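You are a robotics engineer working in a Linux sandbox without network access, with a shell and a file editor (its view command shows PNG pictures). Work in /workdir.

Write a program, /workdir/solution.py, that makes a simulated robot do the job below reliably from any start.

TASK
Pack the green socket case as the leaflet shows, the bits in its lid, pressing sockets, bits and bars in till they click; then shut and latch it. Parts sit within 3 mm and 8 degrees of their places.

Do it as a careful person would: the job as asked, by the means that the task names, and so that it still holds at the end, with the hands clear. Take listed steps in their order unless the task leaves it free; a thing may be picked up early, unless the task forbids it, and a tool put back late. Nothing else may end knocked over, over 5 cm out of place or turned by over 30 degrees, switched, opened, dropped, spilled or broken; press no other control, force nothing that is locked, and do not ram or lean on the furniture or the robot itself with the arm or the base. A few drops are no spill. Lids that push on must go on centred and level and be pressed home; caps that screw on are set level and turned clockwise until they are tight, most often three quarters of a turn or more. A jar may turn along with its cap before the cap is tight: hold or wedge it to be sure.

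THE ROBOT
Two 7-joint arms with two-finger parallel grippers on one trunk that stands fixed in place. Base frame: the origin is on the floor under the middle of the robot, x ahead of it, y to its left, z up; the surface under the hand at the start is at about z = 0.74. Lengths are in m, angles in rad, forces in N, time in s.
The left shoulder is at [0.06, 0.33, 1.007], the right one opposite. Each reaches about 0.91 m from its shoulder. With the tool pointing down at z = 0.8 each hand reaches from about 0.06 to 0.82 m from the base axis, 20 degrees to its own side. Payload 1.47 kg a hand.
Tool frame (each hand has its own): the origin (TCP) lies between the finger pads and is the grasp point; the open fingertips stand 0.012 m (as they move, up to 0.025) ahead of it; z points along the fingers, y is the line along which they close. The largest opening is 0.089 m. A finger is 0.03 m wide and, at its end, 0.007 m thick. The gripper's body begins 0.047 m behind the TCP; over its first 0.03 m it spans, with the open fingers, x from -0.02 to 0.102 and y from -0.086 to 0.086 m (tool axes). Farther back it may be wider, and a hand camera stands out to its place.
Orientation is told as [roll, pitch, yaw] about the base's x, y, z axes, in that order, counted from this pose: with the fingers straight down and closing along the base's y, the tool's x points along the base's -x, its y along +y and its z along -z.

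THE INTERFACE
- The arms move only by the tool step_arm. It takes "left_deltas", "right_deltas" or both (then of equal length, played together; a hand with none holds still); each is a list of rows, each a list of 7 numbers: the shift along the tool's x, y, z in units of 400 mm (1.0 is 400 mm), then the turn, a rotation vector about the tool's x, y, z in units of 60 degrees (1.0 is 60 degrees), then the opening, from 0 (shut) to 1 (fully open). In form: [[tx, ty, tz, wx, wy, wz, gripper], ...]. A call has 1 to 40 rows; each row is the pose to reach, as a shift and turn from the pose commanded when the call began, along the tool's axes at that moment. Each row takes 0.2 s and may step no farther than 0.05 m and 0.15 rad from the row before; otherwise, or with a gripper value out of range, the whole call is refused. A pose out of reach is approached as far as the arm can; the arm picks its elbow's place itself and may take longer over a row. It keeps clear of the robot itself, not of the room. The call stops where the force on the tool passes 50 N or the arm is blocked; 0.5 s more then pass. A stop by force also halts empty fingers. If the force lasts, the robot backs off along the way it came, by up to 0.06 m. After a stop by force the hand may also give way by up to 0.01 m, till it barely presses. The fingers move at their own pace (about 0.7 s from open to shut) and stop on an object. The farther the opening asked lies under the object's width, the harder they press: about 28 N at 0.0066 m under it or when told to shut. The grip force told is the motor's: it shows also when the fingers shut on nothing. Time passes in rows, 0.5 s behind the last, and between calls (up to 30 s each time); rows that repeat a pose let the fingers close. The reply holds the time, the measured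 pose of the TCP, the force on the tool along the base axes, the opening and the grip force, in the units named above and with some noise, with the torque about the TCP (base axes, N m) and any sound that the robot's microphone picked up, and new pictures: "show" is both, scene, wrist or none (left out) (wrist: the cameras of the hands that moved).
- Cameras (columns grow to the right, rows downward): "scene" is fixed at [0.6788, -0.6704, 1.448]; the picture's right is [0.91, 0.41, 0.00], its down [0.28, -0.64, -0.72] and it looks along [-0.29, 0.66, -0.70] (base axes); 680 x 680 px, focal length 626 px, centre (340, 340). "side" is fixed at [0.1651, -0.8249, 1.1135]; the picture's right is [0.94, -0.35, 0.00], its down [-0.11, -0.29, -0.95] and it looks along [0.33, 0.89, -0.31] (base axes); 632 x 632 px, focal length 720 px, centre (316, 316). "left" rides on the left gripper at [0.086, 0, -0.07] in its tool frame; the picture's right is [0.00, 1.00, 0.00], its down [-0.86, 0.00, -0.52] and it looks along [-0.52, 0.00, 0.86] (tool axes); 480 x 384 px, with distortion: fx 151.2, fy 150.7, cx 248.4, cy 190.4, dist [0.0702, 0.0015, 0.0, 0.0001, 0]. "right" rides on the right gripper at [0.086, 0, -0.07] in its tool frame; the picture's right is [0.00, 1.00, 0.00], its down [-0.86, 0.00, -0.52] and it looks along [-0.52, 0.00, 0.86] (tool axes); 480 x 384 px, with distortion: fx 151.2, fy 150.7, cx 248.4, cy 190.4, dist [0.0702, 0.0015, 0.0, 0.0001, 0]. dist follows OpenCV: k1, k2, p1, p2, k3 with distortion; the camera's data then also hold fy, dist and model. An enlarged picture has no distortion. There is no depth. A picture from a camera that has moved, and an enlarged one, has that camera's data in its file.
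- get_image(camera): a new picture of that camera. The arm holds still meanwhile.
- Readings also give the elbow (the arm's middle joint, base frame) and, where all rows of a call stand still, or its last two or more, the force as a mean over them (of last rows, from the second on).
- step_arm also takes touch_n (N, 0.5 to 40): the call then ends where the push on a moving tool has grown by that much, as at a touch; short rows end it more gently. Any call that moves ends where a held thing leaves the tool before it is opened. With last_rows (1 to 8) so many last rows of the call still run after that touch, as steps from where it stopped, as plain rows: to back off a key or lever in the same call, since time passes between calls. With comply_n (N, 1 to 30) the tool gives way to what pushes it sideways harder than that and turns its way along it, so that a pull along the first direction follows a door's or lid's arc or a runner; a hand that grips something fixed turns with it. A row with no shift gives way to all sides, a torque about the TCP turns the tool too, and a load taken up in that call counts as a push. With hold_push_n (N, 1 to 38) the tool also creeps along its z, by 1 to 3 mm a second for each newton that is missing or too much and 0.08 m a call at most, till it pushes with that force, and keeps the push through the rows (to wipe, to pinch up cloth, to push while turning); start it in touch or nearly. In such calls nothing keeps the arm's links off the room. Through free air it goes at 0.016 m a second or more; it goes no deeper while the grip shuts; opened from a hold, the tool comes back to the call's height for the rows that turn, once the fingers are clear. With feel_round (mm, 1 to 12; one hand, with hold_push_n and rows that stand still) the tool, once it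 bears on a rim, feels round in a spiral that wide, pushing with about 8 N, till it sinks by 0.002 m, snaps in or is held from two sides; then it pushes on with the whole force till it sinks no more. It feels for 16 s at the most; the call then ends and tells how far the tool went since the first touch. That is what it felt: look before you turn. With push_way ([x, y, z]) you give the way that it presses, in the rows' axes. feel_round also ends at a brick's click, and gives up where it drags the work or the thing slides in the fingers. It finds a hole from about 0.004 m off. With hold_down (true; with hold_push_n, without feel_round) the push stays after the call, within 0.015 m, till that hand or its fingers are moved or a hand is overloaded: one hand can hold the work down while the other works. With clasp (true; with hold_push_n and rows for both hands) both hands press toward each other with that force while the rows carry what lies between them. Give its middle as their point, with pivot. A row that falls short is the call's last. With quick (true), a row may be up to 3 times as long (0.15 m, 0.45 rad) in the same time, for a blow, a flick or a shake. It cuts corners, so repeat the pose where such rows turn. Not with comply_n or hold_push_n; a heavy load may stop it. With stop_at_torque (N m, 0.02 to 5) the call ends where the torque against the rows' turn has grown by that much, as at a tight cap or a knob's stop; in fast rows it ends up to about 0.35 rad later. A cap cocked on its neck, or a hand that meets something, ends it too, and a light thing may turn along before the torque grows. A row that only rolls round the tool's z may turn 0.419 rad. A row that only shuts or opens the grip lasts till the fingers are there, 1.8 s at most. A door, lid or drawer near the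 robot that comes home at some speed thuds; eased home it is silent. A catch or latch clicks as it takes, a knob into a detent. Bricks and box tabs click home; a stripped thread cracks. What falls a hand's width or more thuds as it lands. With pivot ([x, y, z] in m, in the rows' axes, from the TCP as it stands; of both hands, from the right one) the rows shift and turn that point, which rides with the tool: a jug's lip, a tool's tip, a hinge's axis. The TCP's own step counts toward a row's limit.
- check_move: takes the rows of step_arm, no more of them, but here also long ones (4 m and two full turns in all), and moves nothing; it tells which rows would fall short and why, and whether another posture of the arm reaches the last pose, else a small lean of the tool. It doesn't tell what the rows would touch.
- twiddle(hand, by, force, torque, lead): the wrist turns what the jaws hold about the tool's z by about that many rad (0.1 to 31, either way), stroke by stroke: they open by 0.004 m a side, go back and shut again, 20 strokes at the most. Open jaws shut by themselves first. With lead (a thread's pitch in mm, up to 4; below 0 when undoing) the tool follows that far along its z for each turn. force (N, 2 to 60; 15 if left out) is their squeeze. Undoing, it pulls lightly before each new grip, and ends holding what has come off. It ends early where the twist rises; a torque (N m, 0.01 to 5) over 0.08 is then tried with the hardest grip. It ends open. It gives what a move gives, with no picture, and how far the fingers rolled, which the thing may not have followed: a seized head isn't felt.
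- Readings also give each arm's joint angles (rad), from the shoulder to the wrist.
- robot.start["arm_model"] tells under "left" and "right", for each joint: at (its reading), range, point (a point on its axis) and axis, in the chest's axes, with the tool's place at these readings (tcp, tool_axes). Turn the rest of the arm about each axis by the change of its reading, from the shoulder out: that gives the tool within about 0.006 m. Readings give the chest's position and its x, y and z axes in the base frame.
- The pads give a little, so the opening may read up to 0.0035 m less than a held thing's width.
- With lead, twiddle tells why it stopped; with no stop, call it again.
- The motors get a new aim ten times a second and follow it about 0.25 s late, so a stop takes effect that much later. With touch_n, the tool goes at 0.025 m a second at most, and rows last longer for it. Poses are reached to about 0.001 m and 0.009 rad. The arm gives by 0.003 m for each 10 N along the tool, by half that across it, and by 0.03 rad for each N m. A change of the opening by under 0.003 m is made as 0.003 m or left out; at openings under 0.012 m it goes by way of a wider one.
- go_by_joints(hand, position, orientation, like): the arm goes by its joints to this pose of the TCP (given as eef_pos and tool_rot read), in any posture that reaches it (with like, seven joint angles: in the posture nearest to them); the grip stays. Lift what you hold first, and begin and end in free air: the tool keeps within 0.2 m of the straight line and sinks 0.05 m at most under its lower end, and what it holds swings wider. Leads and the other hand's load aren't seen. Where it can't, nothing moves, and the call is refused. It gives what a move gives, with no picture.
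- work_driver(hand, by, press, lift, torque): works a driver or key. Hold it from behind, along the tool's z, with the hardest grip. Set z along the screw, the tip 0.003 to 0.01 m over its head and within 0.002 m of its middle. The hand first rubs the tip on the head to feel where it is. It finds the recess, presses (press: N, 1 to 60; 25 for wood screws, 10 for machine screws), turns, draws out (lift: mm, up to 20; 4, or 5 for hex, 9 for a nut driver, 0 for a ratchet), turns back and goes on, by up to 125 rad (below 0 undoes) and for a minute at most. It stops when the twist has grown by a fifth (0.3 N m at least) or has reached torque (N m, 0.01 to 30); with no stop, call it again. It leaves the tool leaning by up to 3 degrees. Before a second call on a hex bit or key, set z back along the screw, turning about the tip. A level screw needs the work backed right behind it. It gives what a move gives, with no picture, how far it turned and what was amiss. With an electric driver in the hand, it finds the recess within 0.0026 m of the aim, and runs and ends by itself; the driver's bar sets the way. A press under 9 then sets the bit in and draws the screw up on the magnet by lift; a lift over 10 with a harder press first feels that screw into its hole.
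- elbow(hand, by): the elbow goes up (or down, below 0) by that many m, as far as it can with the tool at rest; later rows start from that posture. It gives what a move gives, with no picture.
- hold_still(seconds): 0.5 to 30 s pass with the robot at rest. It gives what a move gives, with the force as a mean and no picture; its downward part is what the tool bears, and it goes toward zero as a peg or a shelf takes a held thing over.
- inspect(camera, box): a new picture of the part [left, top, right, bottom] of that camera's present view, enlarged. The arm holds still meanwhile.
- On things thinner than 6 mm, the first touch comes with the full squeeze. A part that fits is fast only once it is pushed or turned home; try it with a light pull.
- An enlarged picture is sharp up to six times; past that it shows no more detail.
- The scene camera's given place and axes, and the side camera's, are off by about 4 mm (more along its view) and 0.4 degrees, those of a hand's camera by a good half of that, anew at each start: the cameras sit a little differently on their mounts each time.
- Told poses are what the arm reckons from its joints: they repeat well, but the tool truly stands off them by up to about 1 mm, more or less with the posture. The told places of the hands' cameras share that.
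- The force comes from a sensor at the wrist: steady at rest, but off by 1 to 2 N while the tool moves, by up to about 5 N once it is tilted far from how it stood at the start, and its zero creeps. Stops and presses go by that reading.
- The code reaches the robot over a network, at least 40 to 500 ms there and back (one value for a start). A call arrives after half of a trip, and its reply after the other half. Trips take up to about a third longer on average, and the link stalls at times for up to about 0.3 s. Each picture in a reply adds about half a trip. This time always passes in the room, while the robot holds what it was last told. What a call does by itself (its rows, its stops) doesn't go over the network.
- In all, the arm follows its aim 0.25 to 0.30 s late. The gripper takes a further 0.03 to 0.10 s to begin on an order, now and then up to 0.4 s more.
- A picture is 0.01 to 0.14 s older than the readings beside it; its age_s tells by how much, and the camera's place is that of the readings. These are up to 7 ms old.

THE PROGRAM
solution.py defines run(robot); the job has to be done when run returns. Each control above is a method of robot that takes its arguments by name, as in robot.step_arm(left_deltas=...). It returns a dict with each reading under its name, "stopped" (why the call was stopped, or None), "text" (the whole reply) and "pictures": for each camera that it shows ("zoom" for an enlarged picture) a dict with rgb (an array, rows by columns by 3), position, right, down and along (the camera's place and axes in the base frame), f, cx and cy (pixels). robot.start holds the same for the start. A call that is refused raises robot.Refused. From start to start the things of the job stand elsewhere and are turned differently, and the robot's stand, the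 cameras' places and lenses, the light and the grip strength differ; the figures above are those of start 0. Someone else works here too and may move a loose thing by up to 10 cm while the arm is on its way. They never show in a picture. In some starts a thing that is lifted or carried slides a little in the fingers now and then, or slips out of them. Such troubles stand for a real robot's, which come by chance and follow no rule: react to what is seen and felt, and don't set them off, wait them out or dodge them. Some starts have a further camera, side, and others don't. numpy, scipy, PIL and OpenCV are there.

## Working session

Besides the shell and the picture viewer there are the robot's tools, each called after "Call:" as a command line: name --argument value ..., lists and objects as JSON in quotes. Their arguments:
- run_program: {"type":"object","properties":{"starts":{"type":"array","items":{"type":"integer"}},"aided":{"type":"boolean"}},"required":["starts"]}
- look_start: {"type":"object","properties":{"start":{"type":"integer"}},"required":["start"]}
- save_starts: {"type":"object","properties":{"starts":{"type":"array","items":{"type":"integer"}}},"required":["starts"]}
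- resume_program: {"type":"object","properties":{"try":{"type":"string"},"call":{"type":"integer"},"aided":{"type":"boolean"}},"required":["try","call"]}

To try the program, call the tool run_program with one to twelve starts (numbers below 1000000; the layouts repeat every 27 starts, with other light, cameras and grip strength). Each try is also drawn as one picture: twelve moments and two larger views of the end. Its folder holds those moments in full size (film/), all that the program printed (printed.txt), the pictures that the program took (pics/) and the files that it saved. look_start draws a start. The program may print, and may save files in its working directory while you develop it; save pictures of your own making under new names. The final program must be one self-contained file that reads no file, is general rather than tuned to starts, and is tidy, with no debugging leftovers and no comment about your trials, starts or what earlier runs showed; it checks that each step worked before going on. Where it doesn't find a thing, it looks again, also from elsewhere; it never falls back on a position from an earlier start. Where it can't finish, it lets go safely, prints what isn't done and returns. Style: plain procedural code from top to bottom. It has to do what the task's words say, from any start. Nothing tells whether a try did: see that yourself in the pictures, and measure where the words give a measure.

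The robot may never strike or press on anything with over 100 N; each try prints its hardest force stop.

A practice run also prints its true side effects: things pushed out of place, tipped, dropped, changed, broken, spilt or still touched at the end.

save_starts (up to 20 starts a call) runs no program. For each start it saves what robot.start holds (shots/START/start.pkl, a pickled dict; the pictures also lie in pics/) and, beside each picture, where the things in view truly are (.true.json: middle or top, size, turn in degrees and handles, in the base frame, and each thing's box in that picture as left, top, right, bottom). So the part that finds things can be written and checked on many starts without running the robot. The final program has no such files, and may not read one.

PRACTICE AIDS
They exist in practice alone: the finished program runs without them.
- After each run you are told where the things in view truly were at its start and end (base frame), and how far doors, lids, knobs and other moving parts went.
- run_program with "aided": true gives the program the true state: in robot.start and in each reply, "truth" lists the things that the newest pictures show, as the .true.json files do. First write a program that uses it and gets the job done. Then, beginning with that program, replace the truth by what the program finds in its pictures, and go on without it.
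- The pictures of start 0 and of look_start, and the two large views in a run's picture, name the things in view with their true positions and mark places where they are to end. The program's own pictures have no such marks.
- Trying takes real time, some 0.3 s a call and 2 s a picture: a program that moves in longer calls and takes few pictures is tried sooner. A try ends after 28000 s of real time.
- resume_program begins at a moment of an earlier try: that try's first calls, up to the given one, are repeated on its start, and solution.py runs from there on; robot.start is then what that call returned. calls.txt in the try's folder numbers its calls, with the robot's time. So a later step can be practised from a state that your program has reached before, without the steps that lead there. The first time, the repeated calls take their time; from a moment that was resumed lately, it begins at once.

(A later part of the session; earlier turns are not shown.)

```bash
cd /workdir && cat src/40_things.py src/45_finding.py
```

```text
# ---------------------------------------------------------------- the things of the job, in mm
# A part's x runs along it: toward a socket's hexagon, a bit's or bar's tip, the ratchet's handle.
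# The case's origin is on the table under the middle of its tray, with x toward the hinge.

SOCKETS = [(10, "red", 17), (11, "orange", 18), (12, "yellow", 18.5), (13, "green", 19),
           (14, "blue", 20.5), (15, "purple", 22), (17, "pink", 24), (19, "white", 26)]
BITS = ["red", "orange", "yellow", "green", "blue", "purple", "white"]
PEGS = [110.1, 79.85, 49.3, 18.4, -12.55, -43.9, -75.4, -107.2]
BIT_CLIPS = [105, 70, 35, 0, -35, -70, -105]


def band(x0, x1, radius, colour):
    rims = [hoop(x0, radius, 2), hoop(x1, radius, 2)]
    if colour == "white":
        return np.vstack([*rims, hoop((x0 + x1) / 2, radius, 2, colour),
                          *[flanks(x0, x1, 0.6 * radius, -2, stray, 4) for stray in ("cloth", "shell")]])
    inside = [hoop(x, radius, 1.5, colour, count=12) for x in (x0 + 1, (x0 + x1) / 2, x1 - 1)]
    beside = [hoop(x, radius, -1.5, colour, count=12) for x in (x0 - 1.2, x1 + 1.2)]
    return np.vstack([*rims, *inside, *beside, flanks(x0, x1, radius + 1.2, -2, colour, 4)])


def socket_model(size, colour, radius):
    return np.vstack([flanks(-14, 14, radius, 3), band(-3, 10.7, radius, colour),
                      hoop(-14.3, radius, 1), hoop(14.3, radius, 1),
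                      hoop(-15, radius - 0.6, 1, face=-1), hoop(15, radius - 0.6, 1.5, face=1),
                      hoop(-15, 3, 0.5, "dark", -1, 6), hoop(-15, 5.2, 0.7, face=-1),
                      hoop(15, 0.53 * size, 0.7, face=1)])


def bit_model(colour):
    return np.vstack([flanks(-24, 0, 8.6, 3), band(-16, -1, 8.6, colour), hoop(-24.3, 8.5, 1.5),
                      hoop(-25, 7.9, 0.5, face=-1), hoop(-25, 3, 0.3, "dark", -1, 6),
                      flanks(7, 13, 3.6, 0.7, count=3), flanks(15, 22, 2.7, 0.7, count=3),
                      flanks(8, 23, 1, 1.5, "dark", 5), flanks(12, 23, 7, -0.7, "dark", 3)])


def bar_model(length):
    end = length / 2
    outline = [flanks(1 - end, 18 - end, 8.5, 2.5), flanks(21 - end, 23 - end, 7.2, 0.5, count=2),
               flanks(27 - end, -5, 5.7, end / 60), flanks(-3, 11, 6, 0.5, count=4),
               flanks(14, end - 13, 5.7, end / 50), flanks(end - 9, end - 1, 4.9, 0.8, count=3)]
    crosswise = [hoop(0.5 - end, 8.4, 2.5), hoop(-end, 7.9, 0.5, face=-1), hoop(-end, 3, 0.3, "dark", -1, 6),
                 hoop(25.2 - end, 5.7, 1.5), hoop(-4, 5.9, 1), hoop(12, 5.9, 1.2), hoop(end - 11.7, 5.6, 2),
                 hoop(end - 0.3, 4.9, 2)]
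    not_there = [*[flanks(-end, end, 1.5, -2, stray) for stray in ("dark", "cloth", "shell")],
                 flanks(end + 7, end + 18, 5.7, -1, count=4), flanks(-end - 18, -end - 7, 5.7, -1, count=4)]
    return np.vstack(outline + crosswise + not_there)


def ratchet_model():
    handle = np.vstack([flanks(22, 92, 9.7, 2, count=10), flanks(22, 92, 5, 1, "dark"), hoop(14.5, 10.4, 2, "red"),
                        hoop(11.4, 10.4, 1.5), hoop(17.9, 10.4, 1.5)])
    handle[:, 2] -= 3.3 * MM
    return np.vstack([handle, circle((-85.5, 0, 3), 15.7, 1.5), circle((-85.5, 0, 3.5), 11.7, 2),
                      marks(ring((-85.5, 0, 3.5), 9.5), 1, "dark"),
                      *[stroke((-55, y, -1), (8, y, -1), 0.7, 10) for y in (-5.7, 5.7)]])


def seat_marks(part):
    """What shows at a part's place in the case: the part itself, or what is printed there."""
    x, y, _ = part["seat"][:3, 3] / MM
    end, half = part["length"] / MM / 2, part["width"] / MM / 2
    if part["seated"]:
        return placed(part["model"][part["model"][:, 11] > 0], part["seat"], 0.04 if part["kind"] == "bit" else 0.2)
    if part["kind"] == "socket":
        return np.vstack([circle((x, y, 5), half + 1.6, 1.5), marks(ring((x, y, 5), half - 0.5, 6), 0.7, part["colour"])])
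    if part["kind"] == "bit":
        return frame(157, 181, y - 3.7, y + 3.7, 5, 0.7, 2)
    stretches = [(6.2, 55, -15), (10.2, -23, -80)] if part["kind"] == "ratchet" else [(5.7, y + end - 26, y - end + 30)]
    rows = [stroke((x + side, y0, 5), (x + side, y1, 5), 0.5) for half, y0, y1 in stretches for side in (half, -half)]
    return np.vstack([*rows, stroke((x - 4, y - end, 5), (x + 4, y - end, 5), 0.3, 2)])


def case_model(parts):
    rows = [patch(np.linspace(-55, 215, 10), (-133, 133), 27, 1, "shell"),
            patch((-72, 72, 84, 228), np.linspace(-110, 110, 6), 27, 1, "shell"), *map(seat_marks, parts)]
    for y, colour in zip(BIT_CLIPS, BITS):
        rows += [frame(99.7, 119.7, y - 15, y + 15, 5, 1.5), patch((101.5, 118), (y - 10, y + 10), 5, 0.7, colour)]
    for side, (inset, z) in itertools.product((1, -1), [(1.1, 27), (9.5, 5)]):
        x, y = 78 + side * (153 - inset), side * (136 - inset)
        rows += [stroke((middle - 50, y, z), (middle + 50, y, z), 0.4, 6, (0, -side, 0)) for middle in (0, 156)]
        if x < 0 or z == 5:
            rows += [stroke((x, -110, z), (x, 110, z), 0.8, 12, (-side, 0, 0.3))]
    return np.vstack(rows)


def shut_case_model():
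    """The green top of the lid and its yellow and black label."""
    return np.vstack([frame(-34, 38, -75, 75, 54.5, 8, 10), stroke((-8, -70, 54.5), (-8, 70, 54.5), 2, 10),
                      patch((-5, 35), np.linspace(-71, 71, 6), 54.5, 1.5, "yellow"),
                      patch(np.linspace(-60, 60, 5), (-120, -80, 80, 120), 54, 2, "shell")])


def finger_model(opening):
    tip, rows = tip_reach(opening) / MM, []
    for side in (1, -1):
        pad, plate, back = side * (opening / MM / 2 + np.array([0, 2, 6.2]))
        rows += [stroke((-15, pad, tip - 30), (-15, pad, tip - 6), 1, 10),
                 stroke((-10, pad, tip - 1), (10, pad, tip - 1), 1, 10),
                 stroke((16, back, tip - 16), (16, back, tip - 5), 1, 10),
                 stroke((15, plate, tip - 1.4), (15, back, tip - 1.4), 0.7)]
    return np.vstack(rows)


def new_part(name, kind, colour, model, length, width, rest, seat, facing, slope=0.0):
    """rest and slope tell how it lies on the table, seat and facing how it sits in the case."""
    return {"name": name, "kind": kind, "colour": colour, "model": model, "length": length * MM, "width": width * MM,
            "rest": shift(z=rest * MM) @ turn(y=slope * DEG), "seat": shift(*np.multiply(seat, MM)) @ facing,
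            "pose": None, "seated": False, "failed grips": [], "not at": []}


def leaflet_parts():
    """The parts in the order in which the leaflet packs them."""
    upright, rightward = turn(y=-90 * DEG), turn(z=-90 * DEG)
    parts = [new_part(f"{size} mm socket", "socket", colour, socket_model(size, colour, width / 2),
                      30, width, width / 2, (47, y, 20), upright) for (size, colour, width), y in zip(SOCKETS, PEGS)]
    parts += [new_part("long bar", "bar", "white", bar_model(150), 150, 17, 7.25, (-3, 47, 16), rightward, 1.3),
              new_part("short bar", "bar", "white", bar_model(75), 75, 17, 7.45, (-3, -82.1, 16), rightward, 3.5),
              new_part("ratchet", "ratchet", "red", ratchet_model(), 203, 26, 13, (-47, -6, 19), rightward)]
    return parts + [new_part(f"{colour} bit", "bit", colour, bit_model(colour), 50, 17.3, 8.6, (156, y, 17), np.eye(4))
                    for colour, y in zip(BITS, BIT_CLIPS)]


def box_corners(low, high):
    return np.array(list(itertools.product(*zip(low, high)))) * MM


def finger_solids(view):
    """The fingers that stand in a view, by their corners."""
    tip, half = tip_reach(view["width"]) / MM, view["width"] / MM / 2
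    boxes = [box_corners((-17, half - 1, tip - 45), (17, half + 7.5, tip + 1)),
             box_corners((-9, half, tip - 60), (9, half + 15, tip - 6))]
    return [apply(view["tool"], corners * (1, side, 1)) for corners in boxes for side in (1, -1)]


def part_solid(part, pose, margin=1.5):
    """The corners of a prism round the part."""
    spokes = np.roll(ring(0, part["width"] / 2 + margin * MM), 1, axis=1)
    end = np.array([part["length"] / 2 + margin * MM, 0, 0])
    return apply(pose, np.vstack([spokes - end, spokes + end]))


def known_solids(job):
    return [part_solid(part, part["pose"], 5) for part in job["parts"] if part["pose"] is not None]


def off_case(case, point):
    """How far the point lies outside the open case; below 0 if inside."""
    x, y, _ = apply(inverse(case), point)
    return max(abs(x - 0.078) - 0.153, abs(y) - 0.136)


def is_upright(pose):
    return abs(pose[2, 0]) > 0.7


def is_aloft(part, pose):
    """Whether the part at that pose is off the table: in the case, or leaning on it."""
    return pose[2, 3] > TABLE + (part["length"] / 2 if is_upright(pose) else part["rest"][2, 3]) + 0.1 * MM


def may_hide(case, view, point):
    """Whether the case can stand between the camera and a point beside it."""
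    x, y, _ = apply(inverse(case), [view["camera"][:3, 3], point]).T
    return not (x.max() < -0.075 or x.min() > 0.266 or y.max() < -0.136 or y.min() > 0.136)


def case_solids(case):
    """The open case, the tabs on its lid and its latch flap, by their corners."""
    boxes = [((-76, -137, 0), (234, 137, 28)), ((234, -96, 10), (240, 96, 28)), ((234, -25, 20), (266, 25, 34))]
    return [apply(case, box_corners(low, high)) for low, high in boxes]


def case_walls(case):
    across = [((x0, -139, 0), (x1, 139, 29)) for x0, x1 in [(-78, -63), (63, 93), (219, 240)]]
    ends = [((-78, y, 0), (234, y + 15, 29)) for y in (-139, 124)]
    return [apply(case, box_corners(low, high)) for low, high in across + ends]


# ---------------------------------------------------------------- finding things on the table

TABLE = 0.74
CELL = 2 * MM
GRID = np.dstack(np.meshgrid(np.arange(0.2, 0.98, CELL), np.arange(-0.72, 0.72, CELL), [TABLE], indexing="ij"))
CASE_FLOOR = np.dstack(np.meshgrid(np.arange(-0.07, 0.227, CELL), np.arange(-0.13, 0.131, CELL), [0.005]))
# The bare bars mirror what they lie on, so less of their outline shows.
MIRROR_ALLOWANCE = 1.2


def from_above(view, image, height):
    """The image laid onto the grid at that height over the table."""
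    pixels = np.float32(project(view, GRID + (0, 0, height))[0])
    return cv2.remap(np.float32(image), pixels, None, cv2.INTER_LINEAR)


def blobs(mask, closing, least_area, grid=GRID):
    """The grid points of each patch in the mask, the largest first; sizes in mm."""
    disc = cv2.getStructuringElement(cv2.MORPH_ELLIPSE, (int(closing * MM / CELL) | 1,) * 2)
    labels, _ = ndimage.label(cv2.morphologyEx(np.uint8(mask), cv2.MORPH_CLOSE, disc))
    areas = np.bincount(labels.ravel())[1:] * (CELL / MM) ** 2
    return [grid[labels == i + 1] for i in np.argsort(-areas) if areas[i] >= least_area]


def spots(views, name, hidden=(), height=0.012):
    """Where any of the views shows that layer."""
    shown = [layer(view, name) * clear_pixels(view, [*hidden, *finger_solids(view)]) for view in views]
    return np.any([from_above(view, image, height) > 127 for view, image in zip(views, shown)], axis=0)


def mosaic(views):
    """One top view of the table, with the exposures evened out."""
    total, cover = np.zeros(GRID.shape, np.float32), np.full(GRID.shape[:2], 1e-6, np.float32)
    for view in views:
        colours = from_above(view, balanced(view), 0)
        inside = from_above(view, clear_pixels(view, finger_solids(view)), 0) > 0.99
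        common = inside & (cover > 0.5) & (colours.max(2) < 220) & (colours.min(2) > 15)
        gain = np.median(total[common, 1] / cover[common] / colours[common, 1]) if common.sum() > 50 else 1
        total += colours * (gain * inside)[..., None]
        cover += inside
    total /= cover[..., None]
    return {"rgb": total * 255 / total.max(), "cast": np.ones(3), "layers": {}}


def find_room(views):
    """The cloth's corners, the wall's distance and the foot of the leaflet that leans on the wall."""
    top = mosaic(views)
    saturation, plain = np.float32(layer(top, "hsv")[..., 1]), np.float32(layer(top, "plain"))
    blue = (layer(top, "cloth") > 127) & (ndimage.white_tophat(saturation, 15) > 0.08)
    cloths = blobs(blue, 20, 8000)
    if not cloths:
        raise Setback("the table is not in view")
    low, high = np.percentile(np.vstack(cloths), [0.5, 99.5], axis=0)
    on_cloth = np.all((GRID >= low - 0.01) & (GRID <= high + 0.01), axis=2)
    beside = np.all((GRID >= low - (-0.05, 0.05, 0)) & (GRID <= high + 0.05), axis=2) & ~on_cloth
    behind = (GRID[..., 0] > high[0] - 0.08) & ~ndimage.binary_closing(blue & on_cloth, np.ones((11, 11)))
    ys = GRID[0, (GRID[0, :, 1] > low[1]) & (GRID[0, :, 1] < high[1]), 1]

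    def pale_from(ratio):
        """For each y, the x from which things are that much paler than the table."""
        level = np.median(plain[beside])
        pale = plain > min(ratio * level, (level + np.percentile(plain[behind], 80)) / 2)
        patches = blobs(ndimage.binary_opening(pale & behind, np.ones((3, 3))), 10, 5000)
        if not patches:
            raise Setback("the wall is not in view")
        points = np.vstack(patches)
        return np.array([points[points[:, 1] == y, 0].min(initial=GRID[-1, 0, 0]) for y in ys])

    ends = pale_from(1.55)
    wall = np.percentile(ends, 60) - 0.004
    near = ndimage.binary_opening(ndimage.binary_closing(ends < wall - 0.04, np.ones(41)), np.ones(25))
    leaflet = (np.percentile(pale_from(1.35)[near], 20), ys[near].max()) if near.any() else None
    return {"cloth": (low, high), "wall": wall, "leaflet": leaflet}


def views_of(views, point, radius):
    """The views that show the place, grouped by where they were taken from; the nearest group first."""
    groups = {}
    for view in sorted(views, key=lambda view: norm(view["camera"][:3, 3] - point)):
        pixels = project(view, np.vstack([ring(point, radius), ring(point, radius / 3)]))[0]
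        if np.all((pixels > 0) & (pixels < view["rgb"].shape[1::-1]), axis=1).mean() > 0.2:
            eye = next((eye for eye in groups if norm(view["camera"][:3, 3] - eye) < 0.01), None)
            groups.setdefault(eye or tuple(view["camera"][:3, 3]), []).append(view)
    return list(groups.values())


def find_case(job, views, hidden=()):
    """The pose of the open case, from two of its coloured labels or discs that lie the right way apart; or None."""
    prints = [(colour, (109.7, y)) for colour, y in zip(BITS[:-1], BIT_CLIPS)]
    prints += [(colour, (47, y)) for (_, colour, _), y in zip(SOCKETS[:-1], PEGS)]
    seen = {colour: [points.mean(0)[:2] for points in blobs(spots(views, colour, hidden, 0.005), 8, 120)[:8]]
            for colour, _ in prints}
    matches = [(np.multiply(place, MM), point) for colour, place in prints for point in seen[colour]]
    guesses = [shift(*p, TABLE) @ turn(z=heading(q - p) - heading(b - a)) @ shift(*-a)
               for (a, p), (b, q) in itertools.combinations(matches, 2)
               if norm(b - a) > 0.02 and abs(norm(q - p) - norm(b - a)) < 0.005]
    guesses.sort(key=lambda guess: -sum(norm(apply(guess, (*a, 0))[:2] - p) < 0.007 for a, p in matches))
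    for group in views_of(views, apply(guesses[0], (0.1, 0, 0)), 0.1) if guesses else ():
        pose, score = fit(group, case_model(job["parts"]), guesses[:12], (3, 3, 0, 0, 0, 1.5),
                          hidden=[*hidden, *finger_solids(group[0])])
        log("case score %.2f" % score)  #dev
        if score > 0.42:
            return pose
    return None


def find_shut_case(views):
    """The pose of the shut case, from its lid and the label on it; or None."""
    for points in blobs(spots(views, "shell", height=0.054), 20, 15000)[:1]:
        corners = cv2.boxPoints(cv2.minAreaRect(np.float32(points[:, :2] / MM))) * MM
        short = min(corners[1] - corners[0], corners[2] - corners[1], key=norm)
        guess = shift(*corners.mean(0), TABLE) @ turn(z=heading(short * np.sign(short[0])))
        group = views_of(views, guess[:3, 3], 0.08)[0]
        pose, score = fit(group, shut_case_model(), [guess] * 12, (6, 6, 0, 0, 0, 2), hidden=finger_solids(group[0]),
                          share=0.5)
        log("shut case", fmt(pose[:3, 3]), "%.1f deg score %.2f" % (heading(pose[:, 0]) / DEG, score))  #dev
        if score > 0.4:
            return pose
    return None


def resting_poses(part, point, doubt):
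    """Groups of poses in which the part lies or stands on the table, with its colour that near to the point."""
    yaws = np.arange(0, 360, 20 if part["length"] < 0.07 else 10) * DEG
    lying = [shift(*point[:2], TABLE) @ turn(z=yaw) @ shift(along - colour_offset(part)) @ part["rest"]
             for yaw in yaws for along in np.linspace(-doubt, doubt, round(doubt / 0.009) + 1)]
    ends = (-90, 90) if part["kind"] == "socket" else (-90,) if part["length"] < 0.08 else ()
    standing = [[shift(*point[:2], TABLE + part["length"] / 2) @ turn(y=way * DEG)] * 8 for way in ends]
    return [lying, *standing]


def slid_along(part, pose):
    """The lying part moved along itself, and turned end for end."""
    level = pose @ inverse(part["rest"])
    return [level @ shift(along) @ turn(z=yaw) @ part["rest"]
            for along in np.linspace(-0.25, 0.25, 9) * part["length"] for yaw in (0, np.pi)]


def fits_on_table(job, views, part, point):
    hidden = [solid for view in views for solid in finger_solids(view)]
    behind_case = any(may_hide(job["case"], view, point) for view in views)
    tucked_in = behind_case and off_case(job["case"], point) < 0.04
    hidden += case_solids(job["case"]) if behind_case else []
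    doubt = 0 if part["colour"] != "white" else 0.4 * part["length"] if tucked_in else 0.008
    options = {"spread": (4, 4, 0, 0, 0, 7), "hidden": hidden, "share": 0.5 if tucked_in else 0.8}
    fits = [fit(views, part["model"], poses, **options) for poses in resting_poses(part, point, doubt)]
    if part["kind"] == "bar" and fits[0][1] > 0.25:
        fits.append(fit(views, part["model"], slid_along(part, fits[0][0]), **options))
    return fits


def fits_aloft(views, part, point):
    """Fits of a part that rests at an unknown height and slope."""
    slope = min(0.016 / part["length"], 25 * DEG)
    options = {"spread": (5, 5, 4, 0.5 * slope / DEG, 0.5 * slope / DEG, 8), "rounds": 16, "share": 0.7,
               "hidden": [solid for view in views for solid in finger_solids(view)]}
    lying, *standing = resting_poses(part, point, 0.2 * part["length"])
    fits = [fit(views, part["model"], shift(z=0.009) @ poses, **options) for poses in [lying, *standing]]
    rough = fits[0][0]
    to_eye = unit(np.mean([view["camera"] - rough for view in views], axis=0)[:3, 3])
    nearer = [shift(*to_eye * (TABLE + part["rest"][2, 3] + height - rough[2, 3])) @ rough @ turn(y=way * slope)
              for height, way in [(0.006, 0), *itertools.product((0.014, 0.024), (-1, 0, 1))]]
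    guesses = [guess for pose in nearer for guess in slid_along(part, pose)]
    return [*fits, fit(views, part["model"], guesses, **options)] if fits[0][1] > 0.25 else fits


def fit_loose(job, views, part, point):
    """The best pose of a part with its colour near the point, on the table or on the case, and its agreement."""
    solid = case_blocks(job["case"])[3:9] + part_blocks([each for each in job["parts"] if each is not part])
    outside, allowance = off_case(job["case"], point), MIRROR_ALLOWANCE if part["kind"] == "bar" else 1

    def best(fits):
        possible = [found for found in fits if distance_to(solid, part_balls(part, found[0])[:, :3]).min() > 0.001]
        return max(possible, key=lambda found: found[1], default=(shift(*point), 0))

    pose, score = best(fits_on_table(job, views, part, point) if outside > -0.005 else [])
    if outside < part["length"] / 4 and score * allowance < 0.55:
        aloft, better = best(fits_aloft(views, part, point))
        pose, score = (aloft, better) if better > score + 0.05 else (pose, score)
    return pose, score * allowance


def colour_offset(part):
    """How far ahead of a part's middle the patch lies by which it is noticed."""
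    return 0.0 if part["colour"] == "white" else {"socket": 0.004, "bit": -0.008, "ratchet": 0.014}[part["kind"]]


def colour_spot(part):
    return apply(part["pose"], (colour_offset(part), 0, 0))


def middles(mask, closing, least_area, grid=GRID):
    return [(points.min(0) + points.max(0)) / 2 for points in blobs(mask, closing, least_area, grid)]


def floor_brightness(job, views):
    """For each point of the case's floor and each colour, by how much it is seen brighter than the bare floor."""
    seated = [part_solid(part, part["pose"], 2.5) for part in job["parts"] if part["seated"]]
    brightest = np.zeros(CASE_FLOOR.shape, np.float32)
    for view in views:
        pixels = np.float32(project(view, apply(job["case"], CASE_FLOOR))[0])
        clear = clear_pixels(view, seated + case_walls(job["case"]) + finger_solids(view))
        shown = cv2.remap(np.float32(clear), pixels, None, cv2.INTER_LINEAR) > 0.99
        if shown.sum() > 1000:
            soft = cv2.GaussianBlur(balanced(view), (0, 0), 2.5)
            colours = np.log(cv2.remap(soft, pixels, None, cv2.INTER_LINEAR) + 15)
            brightest = np.maximum(brightest, (colours - np.percentile(colours[shown], 35, axis=0)) * shown[..., None])
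    return brightest


def strays_in_case(job, views):
    """The places where the floor of the case is much brighter than when it was first seen."""
    brightness = floor_brightness(job, views)
    odd = (brightness - job.setdefault("empty floor", brightness)).max(2) > 0.35
    places = middles(ndimage.binary_opening(odd, np.ones((3, 3))), 10, 70, CASE_FLOOR)
    return [apply(job["case"], place) for place in places]


def match_parts(job, views, parts, places):
    """Share the places out among the parts so that they match best, and give those that match their poses."""
    scores, poses = np.full((len(parts), min(len(places), 18)), 0.45), {}
    for i, j in np.ndindex(*scores.shape):
        for group in views_of(views, places[j], parts[i]["length"] / 2)[:2]:
            pose, score = fit_loose(job, group, parts[i], places[j])
            score -= 0.1 * sum(norm(pose[:3, 3] - place) < 0.02 for place in parts[i]["not at"])
            if score > scores[i, j]:
                scores[i, j], poses[i, j] = score, pose
    for i, j in zip(*optimize.linear_sum_assignment(-(scores - 0.45) ** 2)):
        parts[i]["pose"] = poses.get((i, j))
    parts and log("match", *["%s %s" % (p["name"], fmt(np.where(s > .45, s, 0), 100, 0)) for p, s in zip(parts, scores)])  #dev


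def missing(job, colour=None):
    return [part for part in job["parts"] if part["pose"] is None and colour in (None, part["colour"])]


def merged(places, more):
    """The places, and those of the further ones that lie apart from them."""
    for place in more:
        places = places if any(norm((place - each)[:2]) < 0.018 for each in places) else [*places, place]
    return places


def find_parts(job, views):
    """Find the loose parts: on the table by their colours, then anywhere by their shapes, last in the case by colour."""
    room, shell = job["room"], case_solids(job["case"])
    last_seen = {part["name"]: colour_spot(part) for part in job["parts"] if part["pose"] is not None}
    for part in job["parts"]:
        part["pose"] = part["pose"] if part["seated"] else None
    low, high = room["cloth"]
    table = (GRID[..., 0] > low[0] - 0.04) & (GRID[..., 0] < room["wall"] - 0.005)
    if room["leaflet"]:
        table &= (GRID[..., 0] < room["leaflet"][0] - 0.014) | (GRID[..., 1] > room["leaflet"][1] + 0.02)
    undecided = []
    for colour in HUES:
        parts = missing(job, colour)
        places = middles(spots(views, colour, shell + known_solids(job)) & table, 8, 60) if parts else []
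        match_parts(job, views, parts, places)
        if missing(job, colour):
            undecided += [colour_spot(part) for part in parts if part["pose"] is not None]
            for part in parts:
                part["pose"] = None
    table &= ~ndimage.binary_dilation(ndimage.binary_opening(spots(views, "floor"), iterations=5), iterations=5)
    table &= GRID[..., 0] < room["wall"] - 0.02
    clear_of_edges = table & np.all((GRID > low - (0.008, 0.18, 1)) & (GRID < high + 0.18), axis=2)
    likely = merged(undecided, [last_seen[part["name"]] for part in missing(job) if part["name"] in last_seen])
    likely = merged(likely, strays_in_case(job, views))
    for region, thinnest, places in [(clear_of_edges, 2, likely), (table, 3, [])]:
        if missing(job):
            mask = ndimage.binary_closing(spots(views, "busy", shell + known_solids(job)) & region, iterations=2)
            mask = ndimage.binary_opening(ndimage.binary_fill_holes(mask), iterations=thinnest)
            match_parts(job, views, missing(job), merged(places, middles(mask, 4, 220)))
    inside = np.all(np.abs(apply(inverse(job["case"]), GRID) - (0.078, 0, 0)) < (0.153, 0.136, 1), axis=2)
    for part in [part for part in missing(job) if part["kind"] != "bar"]:
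        hidden = known_solids(job) + (case_walls(job["case"]) if part["colour"] == "green" else [])
        mask = ndimage.binary_opening(spots(views, part["colour"], hidden, 0.02) & inside)
        match_parts(job, views, [part], middles(mask, 6, 40))
```

```bash
cd /workdir && cat src/50_clear.py src/55_looking.py
```

```text
# ---------------------------------------------------------------- keeping clear

TRAVEL_HEIGHT = TABLE + 0.095


def gripper_balls(opening):
    """The gripper as balls: x, y, z and radius in the tool's frame."""
    tip, half = tip_reach(opening) / MM, opening / MM / 2
    outline = [(x, tip) for x in range(-12, 13, 6)] + [(x, tip - back) for x in (-16, 16) for back in (3, 11, 20, 30)]
    balls = [(x, half + y, z, 0) for x, z in outline for y in (0, 6.2)]
    balls += [(x, half + 13, tip - back, 0) for x in (-8, 0, 8) for back in (9, 19, 30)]
    balls += [(0, half + 18, tip - 48, 15), (0, 36 + 0.72 * half, -45, 20), (4, 25, -75, 32), (88, 10, -80, 15),
              (100, 10, -84, 15)]
    balls += [(x, -y, z, radius) for x, y, z, radius in balls]
    balls += [(0, 0, -125, 50), (-40, 0, -100, 22), (55, 0, -105, 18), (0, 0, -185, 50), (0, 0, -250, 65)]
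    return np.array(balls) * MM


def part_balls(part, hold):
    radius = part["width"] / 2
    end = part["length"] / 2 - 0.7 * radius
    axis = np.linspace((-end, 0, 0), (end, 0, 0), int(end / 0.006) + 2)
    return np.hstack([apply(hold, axis), np.full((len(axis), 1), radius)])


def block(pose, low, high, is_round=False):
    """A box, or a cylinder along x, between two corners in mm."""
    low, high = np.multiply(low, MM), np.multiply(high, MM)
    return inverse(pose @ shift(*(low + high) / 2)), (high - low) / 2, is_round


def room_blocks(job):
    room = job["room"]
    blocks = [block(shift(room["wall"], 0, TABLE), (0, -2000, 0), (300, 2000, 2000))]
    if room["leaflet"]:
        foot = shift(*room["leaflet"], TABLE)
        blocks.append(block(foot @ turn(y=15 * DEG), (-3, -600, -50), (200, 8, 380)))
    for hand in HANDS:
        shoulder = apply(job[hand]["chest"], job[hand]["model"]["point"][0])
        blocks.append(block(shift(*shoulder[:2], TABLE), (-70, -70, 0), (70, 70, 200)))
    return blocks


def case_blocks(case):
    """The latch flap, the walls and floors, the pegs, and the clips for bars, ratchet and bits."""
    boxes = [((232, -23, 0), (263, 23, 36)), ((232, -95, 0), (239, 95, 27)), ((-79, -23, 0), (-75, 23, 16)),
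             ((-75, -136, 0), (-69, 136, 27)), ((69, -136, 0), (87, 136, 29)), ((225, -136, 0), (232, 136, 27)),
             ((-75, 130, 0), (232, 136, 27)), ((-75, -136, 0), (232, -130, 27)), ((-75, -136, 0), (232, 136, 4)),
             ((-66, 61, 0), (-28, 99, 14)), ((-61, -97.5, 0), (-33, -87.5, 19))]
    boxes += [((42.5, y - 4.5, 0), (51.5, y + 4.5, 14)) for y in PEGS]
    boxes += [((-14, y - 5, 0), (8, y + 5, 19)) for y in (112.5, -9, -55, -100.5)]
    boxes += [((127, y - 12, 0), (139, y + 12, 20)) for y in BIT_CLIPS]
    return [block(case, low, high) for low, high in boxes]


def part_blocks(parts):
    halves = [np.array([part["length"], part["width"], part["width"]]) / MM / 2 for part in parts]
    return [block(part["pose"], -half, half, True) for part, half in zip(parts, halves) if part["pose"] is not None]


def obstacles(job, without=None):
    others = [part for part in job["parts"] if part is not without]
    return room_blocks(job) + case_blocks(job["case"]) + part_blocks(others)


def distance_to(blocks, points):
    nearest = np.full(points.shape[:-1], 1.0)
    for to_block, half, is_round in blocks:
        local = np.abs(apply(to_block, points))
        if is_round:
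            local[..., 1], local[..., 2] = np.hypot(local[..., 1], local[..., 2]), 0
        outside = local - half
        nearest = np.minimum(nearest, norm(np.maximum(outside, 0)) + np.minimum(outside.max(-1), 0))
    return nearest


def clearance(blocks, poses, balls):
    """For each tool pose, the least room round the balls. The table's height is well known, so its room counts more."""
    points = balls[:, :3] @ poses[:, :3, :3].transpose(0, 2, 1) + poses[:, None, :3, 3]
    over_table = 4 * (points[..., 2] - balls[:, 3] - TABLE)
    return np.minimum(distance_to(blocks, points) - balls[:, 3], over_table).min(1)


def raised(poses, height=TRAVEL_HEIGHT):
    poses = np.array(poses)
    poses[..., 2, 3] = np.maximum(poses[..., 2, 3], height)
    return poses


def reach(job, hand, poses):
    """The joints' slack at the poses and at travel height over them."""
    joints, error, _ = easy_postures(job[hand], np.concatenate([poses, raised(poses)]))
    return slack(job[hand], joints, error).reshape(2, -1).min(0)


def strain(room, joint_slack, least_room):
    """The cost of poses with that much room and slack."""
    cost = 0.25 * np.maximum(6 - room / MM, 0) ** 1.5 + 25 * np.maximum(0.45 - joint_slack, 0) ** 2
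    return np.where((room > least_room) & (joint_slack > 0.05), cost, np.inf)


def first_easy(job, hand, options):
    """Of several groups of tool poses in free air, the first with room and reach to spare, or else the easiest."""
    blocks, balls = room_blocks(job), gripper_balls(job[hand]["opening"])
    return max(np.array(options),
               key=lambda tools: min(10 * clearance(blocks, tools, balls).min(), reach(job, hand, tools).min(), 0.2))


def route(job, hand, goal, balls):
    """Rows from where the hand is to the goal, at travel height and clear of the wall and the leaflet."""
    arm = job[hand]
    start, end = raised(arm["aim"]), raised(goal)
    drawn_in = [shift(min(job["room"]["wall"] - 0.33 - pose[0, 3], 0)) @ pose for pose in (start, end)]
    roomy = [moved_to(pose, (0.42, 0.22 * side_of(hand), pose[2, 3] + 0.03)) for pose in (start, end)]
    options = []
    for (a, b), winding in itertools.product([(start, end), drawn_in, roomy], (0, 1, -1)):
        stages = [(arm["aim"], start, 0), (start, a, 0), (a, b, winding), (b, end, 0)]
        rows = [row for one, other, turns in stages if max(gap(one, other)) > 1e-4
                for row in line(one, other, 0.03, turns)] or [end]
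        joints, error, _ = easy_postures(arm, np.array(rows))
        wrist = np.abs(np.diff([arm["joints"][6], *joints[:, 6]])).max()
        merit = min(slack(arm, joints, error).min(), 10 * clearance(room_blocks(job), np.array(rows), balls).min())
        options.append((merit - (wrist > 3), rows))
        if options[-1][0] > 0.05:
            break
    return max(options, key=lambda option: option[0])[1]


def swing(job, hand, goal):
    """Take the empty hand over the goal by its joints, into an easy posture, if the way is free."""
    arm = job[hand]
    height = TRAVEL_HEIGHT + 0.03
    goal = raised(goal, height)
    joints = easy_postures(arm, goal[None])[0][0]
    if gap(arm["aim"], goal)[0] < 0.15 and np.abs(joints - arm["joints"])[:6].max() < 0.5:
        return
    if arm["aim"][2, 3] < height:
        play(job, hand, line(arm["aim"], raised(arm["aim"], height)))
    way = forward(arm, np.linspace(arm["joints"], joints, 16))[0]
    if "room" in job and clearance(room_blocks(job), way, gripper_balls(arm["opening"])).min() < 0.015:
        return
    angles = Rotation.from_matrix((goal @ DOWN)[:3, :3]).as_euler("xyz")
    try:
        reply = job["robot"].go_by_joints(hand=hand, position=goal[:3, 3].tolist(), orientation=angles.tolist(),
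                                          like=joints.tolist())
    except job["robot"].Refused as refusal:
        log("refused", refusal)  #dev
        return
    note_readings(job, reply)
    listen(job, reply)
    arm["aim"] = arm["pose"] if reply["stopped"] else goal
    log_move(job, hand, reply, 0, {})  #dev


def follow(job, hand, poses, opening=None):
    stopped = play(job, hand, poses, opening)
    if stopped:
        raise Setback(f"the {hand} hand was stopped: {stopped}")


def glide(job, hand, goal, opening=None, pace=0.03):
    """A straight move through free air."""
    follow(job, hand, line(job[hand]["aim"], goal, pace), opening)


def travel(job, hand, goal, opening=None):
    """Bring the hand, and what it holds, to travel height over the goal."""
    arm = job[hand]
    balls = gripper_balls(arm["opening"])
    if arm["part"]:
        balls = np.vstack([balls, part_balls(arm["part"], arm["hold"])])
    else:
        swing(job, hand, goal)
    arm["parked"] = False
    follow(job, hand, route(job, hand, goal, balls), opening)


def settle(job, hand, goal):
    """Go to the goal and take out what the arm stands off it."""
    arm = job[hand]
    glide(job, hand, goal, pace=0.015)
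    for _ in range(3):
        if norm((goal - arm["pose"])[:2, 3]) < 0.7 * MM:
            break
        arm["aim"] = moved_to(goal, (0.6 * goal + 0.4 * arm["pose"])[:3, 3])
        glide(job, hand, goal)


def feel(job, hand, goal, force):
    """Go slowly toward the goal; tells whether something was touched."""
    return bool(play(job, hand, line(job[hand]["aim"], goal, 0.003), touch_n=force))


def side_of(hand):
    return 1 if hand == "left" else -1


def other(hand):
    return HANDS[1 - HANDS.index(hand)]


def hand_by_case(job):
    """The hand on the side where the case stands, with the other one out of the way."""
    hand = "left" if job["case"][1, 3] > 0 else "right"
    park(job, other(hand))
    return hand


def park(job, hand):
    if not job[hand]["parked"]:
        goal = tool_pose((0.3, 0.5 * side_of(hand), TABLE + 0.29), 2.3 * side_of(hand))
        fly(job, hand, goal)
        job[hand]["parked"] = True


def fly(job, hand, goal, opening=None):
    """Bring the empty hand to a pose high over the table."""
    if "room" in job:
        travel(job, hand, goal, opening)
    else:
        swing(job, hand, goal)
        glide(job, hand, goal, opening)
    job[hand]["parked"] = False


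# ---------------------------------------------------------------- looking

def calibrate(job, hand):
    """Find how the camera sits on its mount from where it sees the fingers."""
    arm = job[hand]
    view = photograph(job, hand, apply(arm["pose"], box_corners((-16, -42, 0), (16, 42, 28))))
    fingers, score = fit([view], finger_model(view["width"]), [view["tool"]] * 8, (3, 3, 3, 0, 0, 0), view["tool"])
    if score > 0.55:
        arm["mount errors"].append(arm["mount_error"] - (inverse(view["tool"]) @ fingers)[:3, 3])
        arm["mount_error"] = np.mean(arm["mount errors"], axis=0)
    log("calibrate", hand, fmt(arm["mount_error"]), "%.2f" % score)  #dev


def place_case(job, pose):
    job["case"] = pose
    for part in job["parts"]:
        if part["seated"]:
            part["pose"] = pose @ part["seat"]


def camera_over(arm, point, height, yaw):
    """The pose of the tool, that high over the table, that has the camera straight over the point."""
    tool = tool_pose((0, 0, TABLE + height), yaw, (0, 10 * DEG))
    return shift(*(point[:2] - (tool @ arm["mount"])[:2, 3])) @ tool


def look_round(job):
    """Pictures of the whole table, from other places each time."""
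    aside = [(0, 0), (0.05, -0.05), (-0.06, 0.04)][job["surveys"] % 3]
    job["surveys"] += 1
    views = []
    for hand in HANDS:
        arm, side = job[hand], side_of(hand)
        park(job, other(hand))
        for y in (0.14 * side, 0.42 * side):
            fly(job, hand, camera_over(arm, (0.52 + aside[0], y + side * aside[1]), 0.28, side * 90 * DEG), 0.06)
            for tile in itertools.product((0.33, 0.55, 0.77), (y - 0.07, y + 0.07), [TABLE]):
                views.append(photograph(job, hand, tile + box_corners((-125, -85, 0), (125, 85, 0))))
            before = arm["mount_error"]
            calibrate(job, hand)
            for view in views[-6:]:
                view["camera"][:3, 3] += view["tool"][:3, :3] @ (arm["mount_error"] - before)
    return views


def look_behind_lid(job):
    """Pictures of the strip of table that the open lid hides from the front."""
    hand, case = hand_by_case(job), job["case"]
    stations = [[camera_over(job[hand], apply(case, (x, 0, 0)), 0.16, yaw * DEG * side_of(hand))]
                for x in np.arange(0.28, 0.1, -0.02) for yaw in (135, 90, 170)]
    fly(job, hand, first_easy(job, hand, stations)[0], 0.06)
    return [photograph(job, hand, ring(apply(case, (0.25, y, 0)), 0.09)) for y in (0.07, -0.07)]


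def survey(job):
    """Look over the whole table and find the case and the loose parts."""
    views = look_round(job)
    if "room" not in job:
        job["room"] = find_room(views)
    case = find_case(job, views)
    job["shut"] = case is None
    if case is None and all(part["seated"] for part in job["parts"]):
        case = find_shut_case(views)
    if case is None:
        raise Setback("the case is not in view")
    place_case(job, case)
    if not job["shut"]:
        views += look_behind_lid(job)
        dump(job, "survey", views=views, truth=job["robot"].truth)  #dev
        find_parts(job, views)
    job["stale"] = False
    log("survey", fmt(case[:3, 3]), [part["name"] for part in job["parts"] if part["pose"] is None])  #dev


def held_solids(arm):
    return [part_solid(arm["part"], arm["pose"] @ arm["hold"], 3)] if arm["part"] else []


def measure_case(job, hand, spot, points):
    """Fit the open case round a spot of it to a picture of those of its points; tells whether it fits."""
    view = photograph(job, hand, apply(job["case"], points))
    model = placed(case_model(job["parts"]), inverse(shift(*spot)))
    hinge = apply(job["case"], box_corners((70, -136, 5), (86, 136, 27)))
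    hidden = [hinge, *held_solids(job[hand]), *finger_solids(view)]
    guess = shift(z=TABLE - job["case"][2, 3]) @ job["case"] @ shift(*spot)
    pose, score = fit([view], model, [guess] * 4, (2, 2, 0.7, 0, 0, 0.7), hidden=hidden, rounds=10)
    log("case", fmt((pose - guess)[:3, 3]), "%.1f deg %.2f" % (rotation_vector(pose @ inverse(guess))[2] / DEG, score))  #dev
    dump(job, "case", view=view, name="case", pose=pose @ shift(*-np.asarray(spot)), score=score, hidden=hidden)  #dev
    if score > 0.46:
        place_case(job, pose @ inverse(shift(*spot)))
    return score > 0.46


def track_case(job, hand, spot, radius):
    """Measure the open case anew: close by, failing that as a whole, failing that after a search."""
    close_by = np.vstack([ring(spot, radius), ring((0.1, spot[1], 0), 0.025)])
    whole = ring((0.08, 0.5 * spot[1], 0), 0.15)
    if measure_case(job, hand, spot, close_by) or measure_case(job, hand, spot, whole):
        return
    job["stale"] = True
    around = [photograph(job, hand, ring(point, 0.13)) for point in ring(apply(job["case"], (0.1, 0, 0)), 0.11, 4)]
    found = find_case(job, around, held_solids(job[hand]))
    if found is not None:
        place_case(job, found)
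    if found is None or not measure_case(job, hand, spot, whole):
        raise Setback("the case is not where it was")


def shows_other_colour(job, view, part, pose):
    """Whether the band at that pose clearly has the colour of another part of about the same shape."""
    model = part["model"]
    on_band = model[(model[:, 10] == LAYERS.index(part["colour"])) & (model[:, 11] > 0)]
    points, _, shown, _ = aspect(view, clear_pixels(view, finger_solids(view)), on_band, pose[None])
    if shown.sum() < 8:
        return False
    pixels = pixel_index(view, project(view, apply(pose, points[shown]))[0])
    hue, saturation, _ = np.float32(layer(view, "hsv").reshape(-1, 3)[pixels]).T
    off = {name: np.where(saturation > 0.25, np.abs((hue - middle + 180) % 360 - 180), 180)
           for name, (middle, _, _) in HUES.items()}
    off["white"] = np.full(len(hue), 25 if part["colour"] == "white" or saturation.max() < 0.2 else 180)
    alike = [each for each in job["parts"]
             if each["kind"] == part["kind"] and abs(each["width"] - part["width"]) < 4 * MM]
    return any(np.mean(off[each["colour"]] + 10 < np.minimum(off[part["colour"]], 45)) > 0.35 for each in alike)


def viewpoints(job, hand, part):
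    """From where the hand, which is over a loose part, looks at it: from two places if it is aloft or seen end on."""
    arm, pose = job[hand], part["pose"]
    over = arm["aim"]
    if is_aloft(part, pose):
        above = camera_over(arm, pose[:3, 3], 0.11, yaw_and_lean(over)[0])
        centres = [shift(*share * (over - above)[:2, 3]) @ above for share in (0, 0.3, 0.6, 1)]
        return first_easy(job, hand, [[each @ shift(y=0.035), each @ shift(y=-0.035)] for each in centres])
    if abs(unit((over @ arm["mount"] - pose)[:3, 3]) @ pose[:3, 0]) > np.cos(20 * DEG):
        return first_easy(job, hand, [[over, over @ shift(y=aside)] for aside in (0.06, -0.06)])
    return []


def forget_place(part):
    part["not at"].append(part["pose"][:3, 3])
    part["pose"] = None


def sight_part(job, hand, part):
    """Measure a loose part anew from close by, and the case too if it lies on that."""
    around, over = part_solid(part, part["pose"], 22), job[hand]["aim"]
    views = []
    for tool in viewpoints(job, hand, part):
        glide(job, hand, tool)
        views.append(photograph(job, hand, around))
    if off_case(job["case"], part["pose"][:3, 3]) < 0:
        spot = apply(inverse(job["case"]), part["pose"][:3, 3]) * (1, 1, 0)
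        measure_case(job, hand, spot, ring(spot, 0.08))
    if views:
        glide(job, hand, over)
    else:
        views = [photograph(job, hand, around)]
    pose, score = fit_loose(job, views, part, colour_spot(part))
    log("sight", part["name"], fmt((pose - part["pose"])[:3, 3]), "%.1f deg %.2f" % (skew(pose, part["pose"]) / DEG, score))  #dev
    dump(job, "sight", view=views[0], views=views[1:], name=part["name"], pose=pose, score=score, guess=part["pose"], case=job["case"], truth=job["robot"].truth)  #dev
    if score < 0.47 or shows_other_colour(job, views[-1], part, pose):
        forget_place(part)
        raise Setback(f"the {part['name']} is not where it was")
    part["pose"] = pose


def sight_held(job, hand):
    """Measure how the part sits between the fingers."""
    arm = job[hand]
    part = arm["part"]
    view = photograph(job, hand, part_solid(part, arm["pose"] @ arm["hold"], 10))
    hidden = finger_solids(view) if part["kind"] in ("bar", "ratchet") else ()
    model = part["model"][part["model"][:, 11] > 0] if part["kind"] == "bar" else part["model"]
    guess = view["tool"] @ arm["hold"]
    pose, score = fit([view], model, [guess] * 4, (1.5, 0.3, 0.3, 0.3, 1, 1), view["tool"], hidden)
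    if gap(pose, guess)[0] > 1.5 * MM or score < 0.6:
        slid, better = fit([view], model, [guess] * 24, (4, 0.3, 4, 0.3, 8, 1), view["tool"], hidden, 16)
        if better > score + 0.04:
            pose, score = slid, better
    log("held", part["name"], fmt((inverse(view["tool"]) @ pose - arm["hold"])[:3, 3]), "%.1f deg %.2f" % (skew(pose, guess) / DEG, score))  #dev
    dump(job, "held", view=view, name=part["name"], pose=pose, score=score)  #dev
    if score < 0.4:
        raise Setback(f"the {part['name']} does not sit in the fingers as it should")
    arm["hold"] = inverse(view["tool"]) @ pose
```

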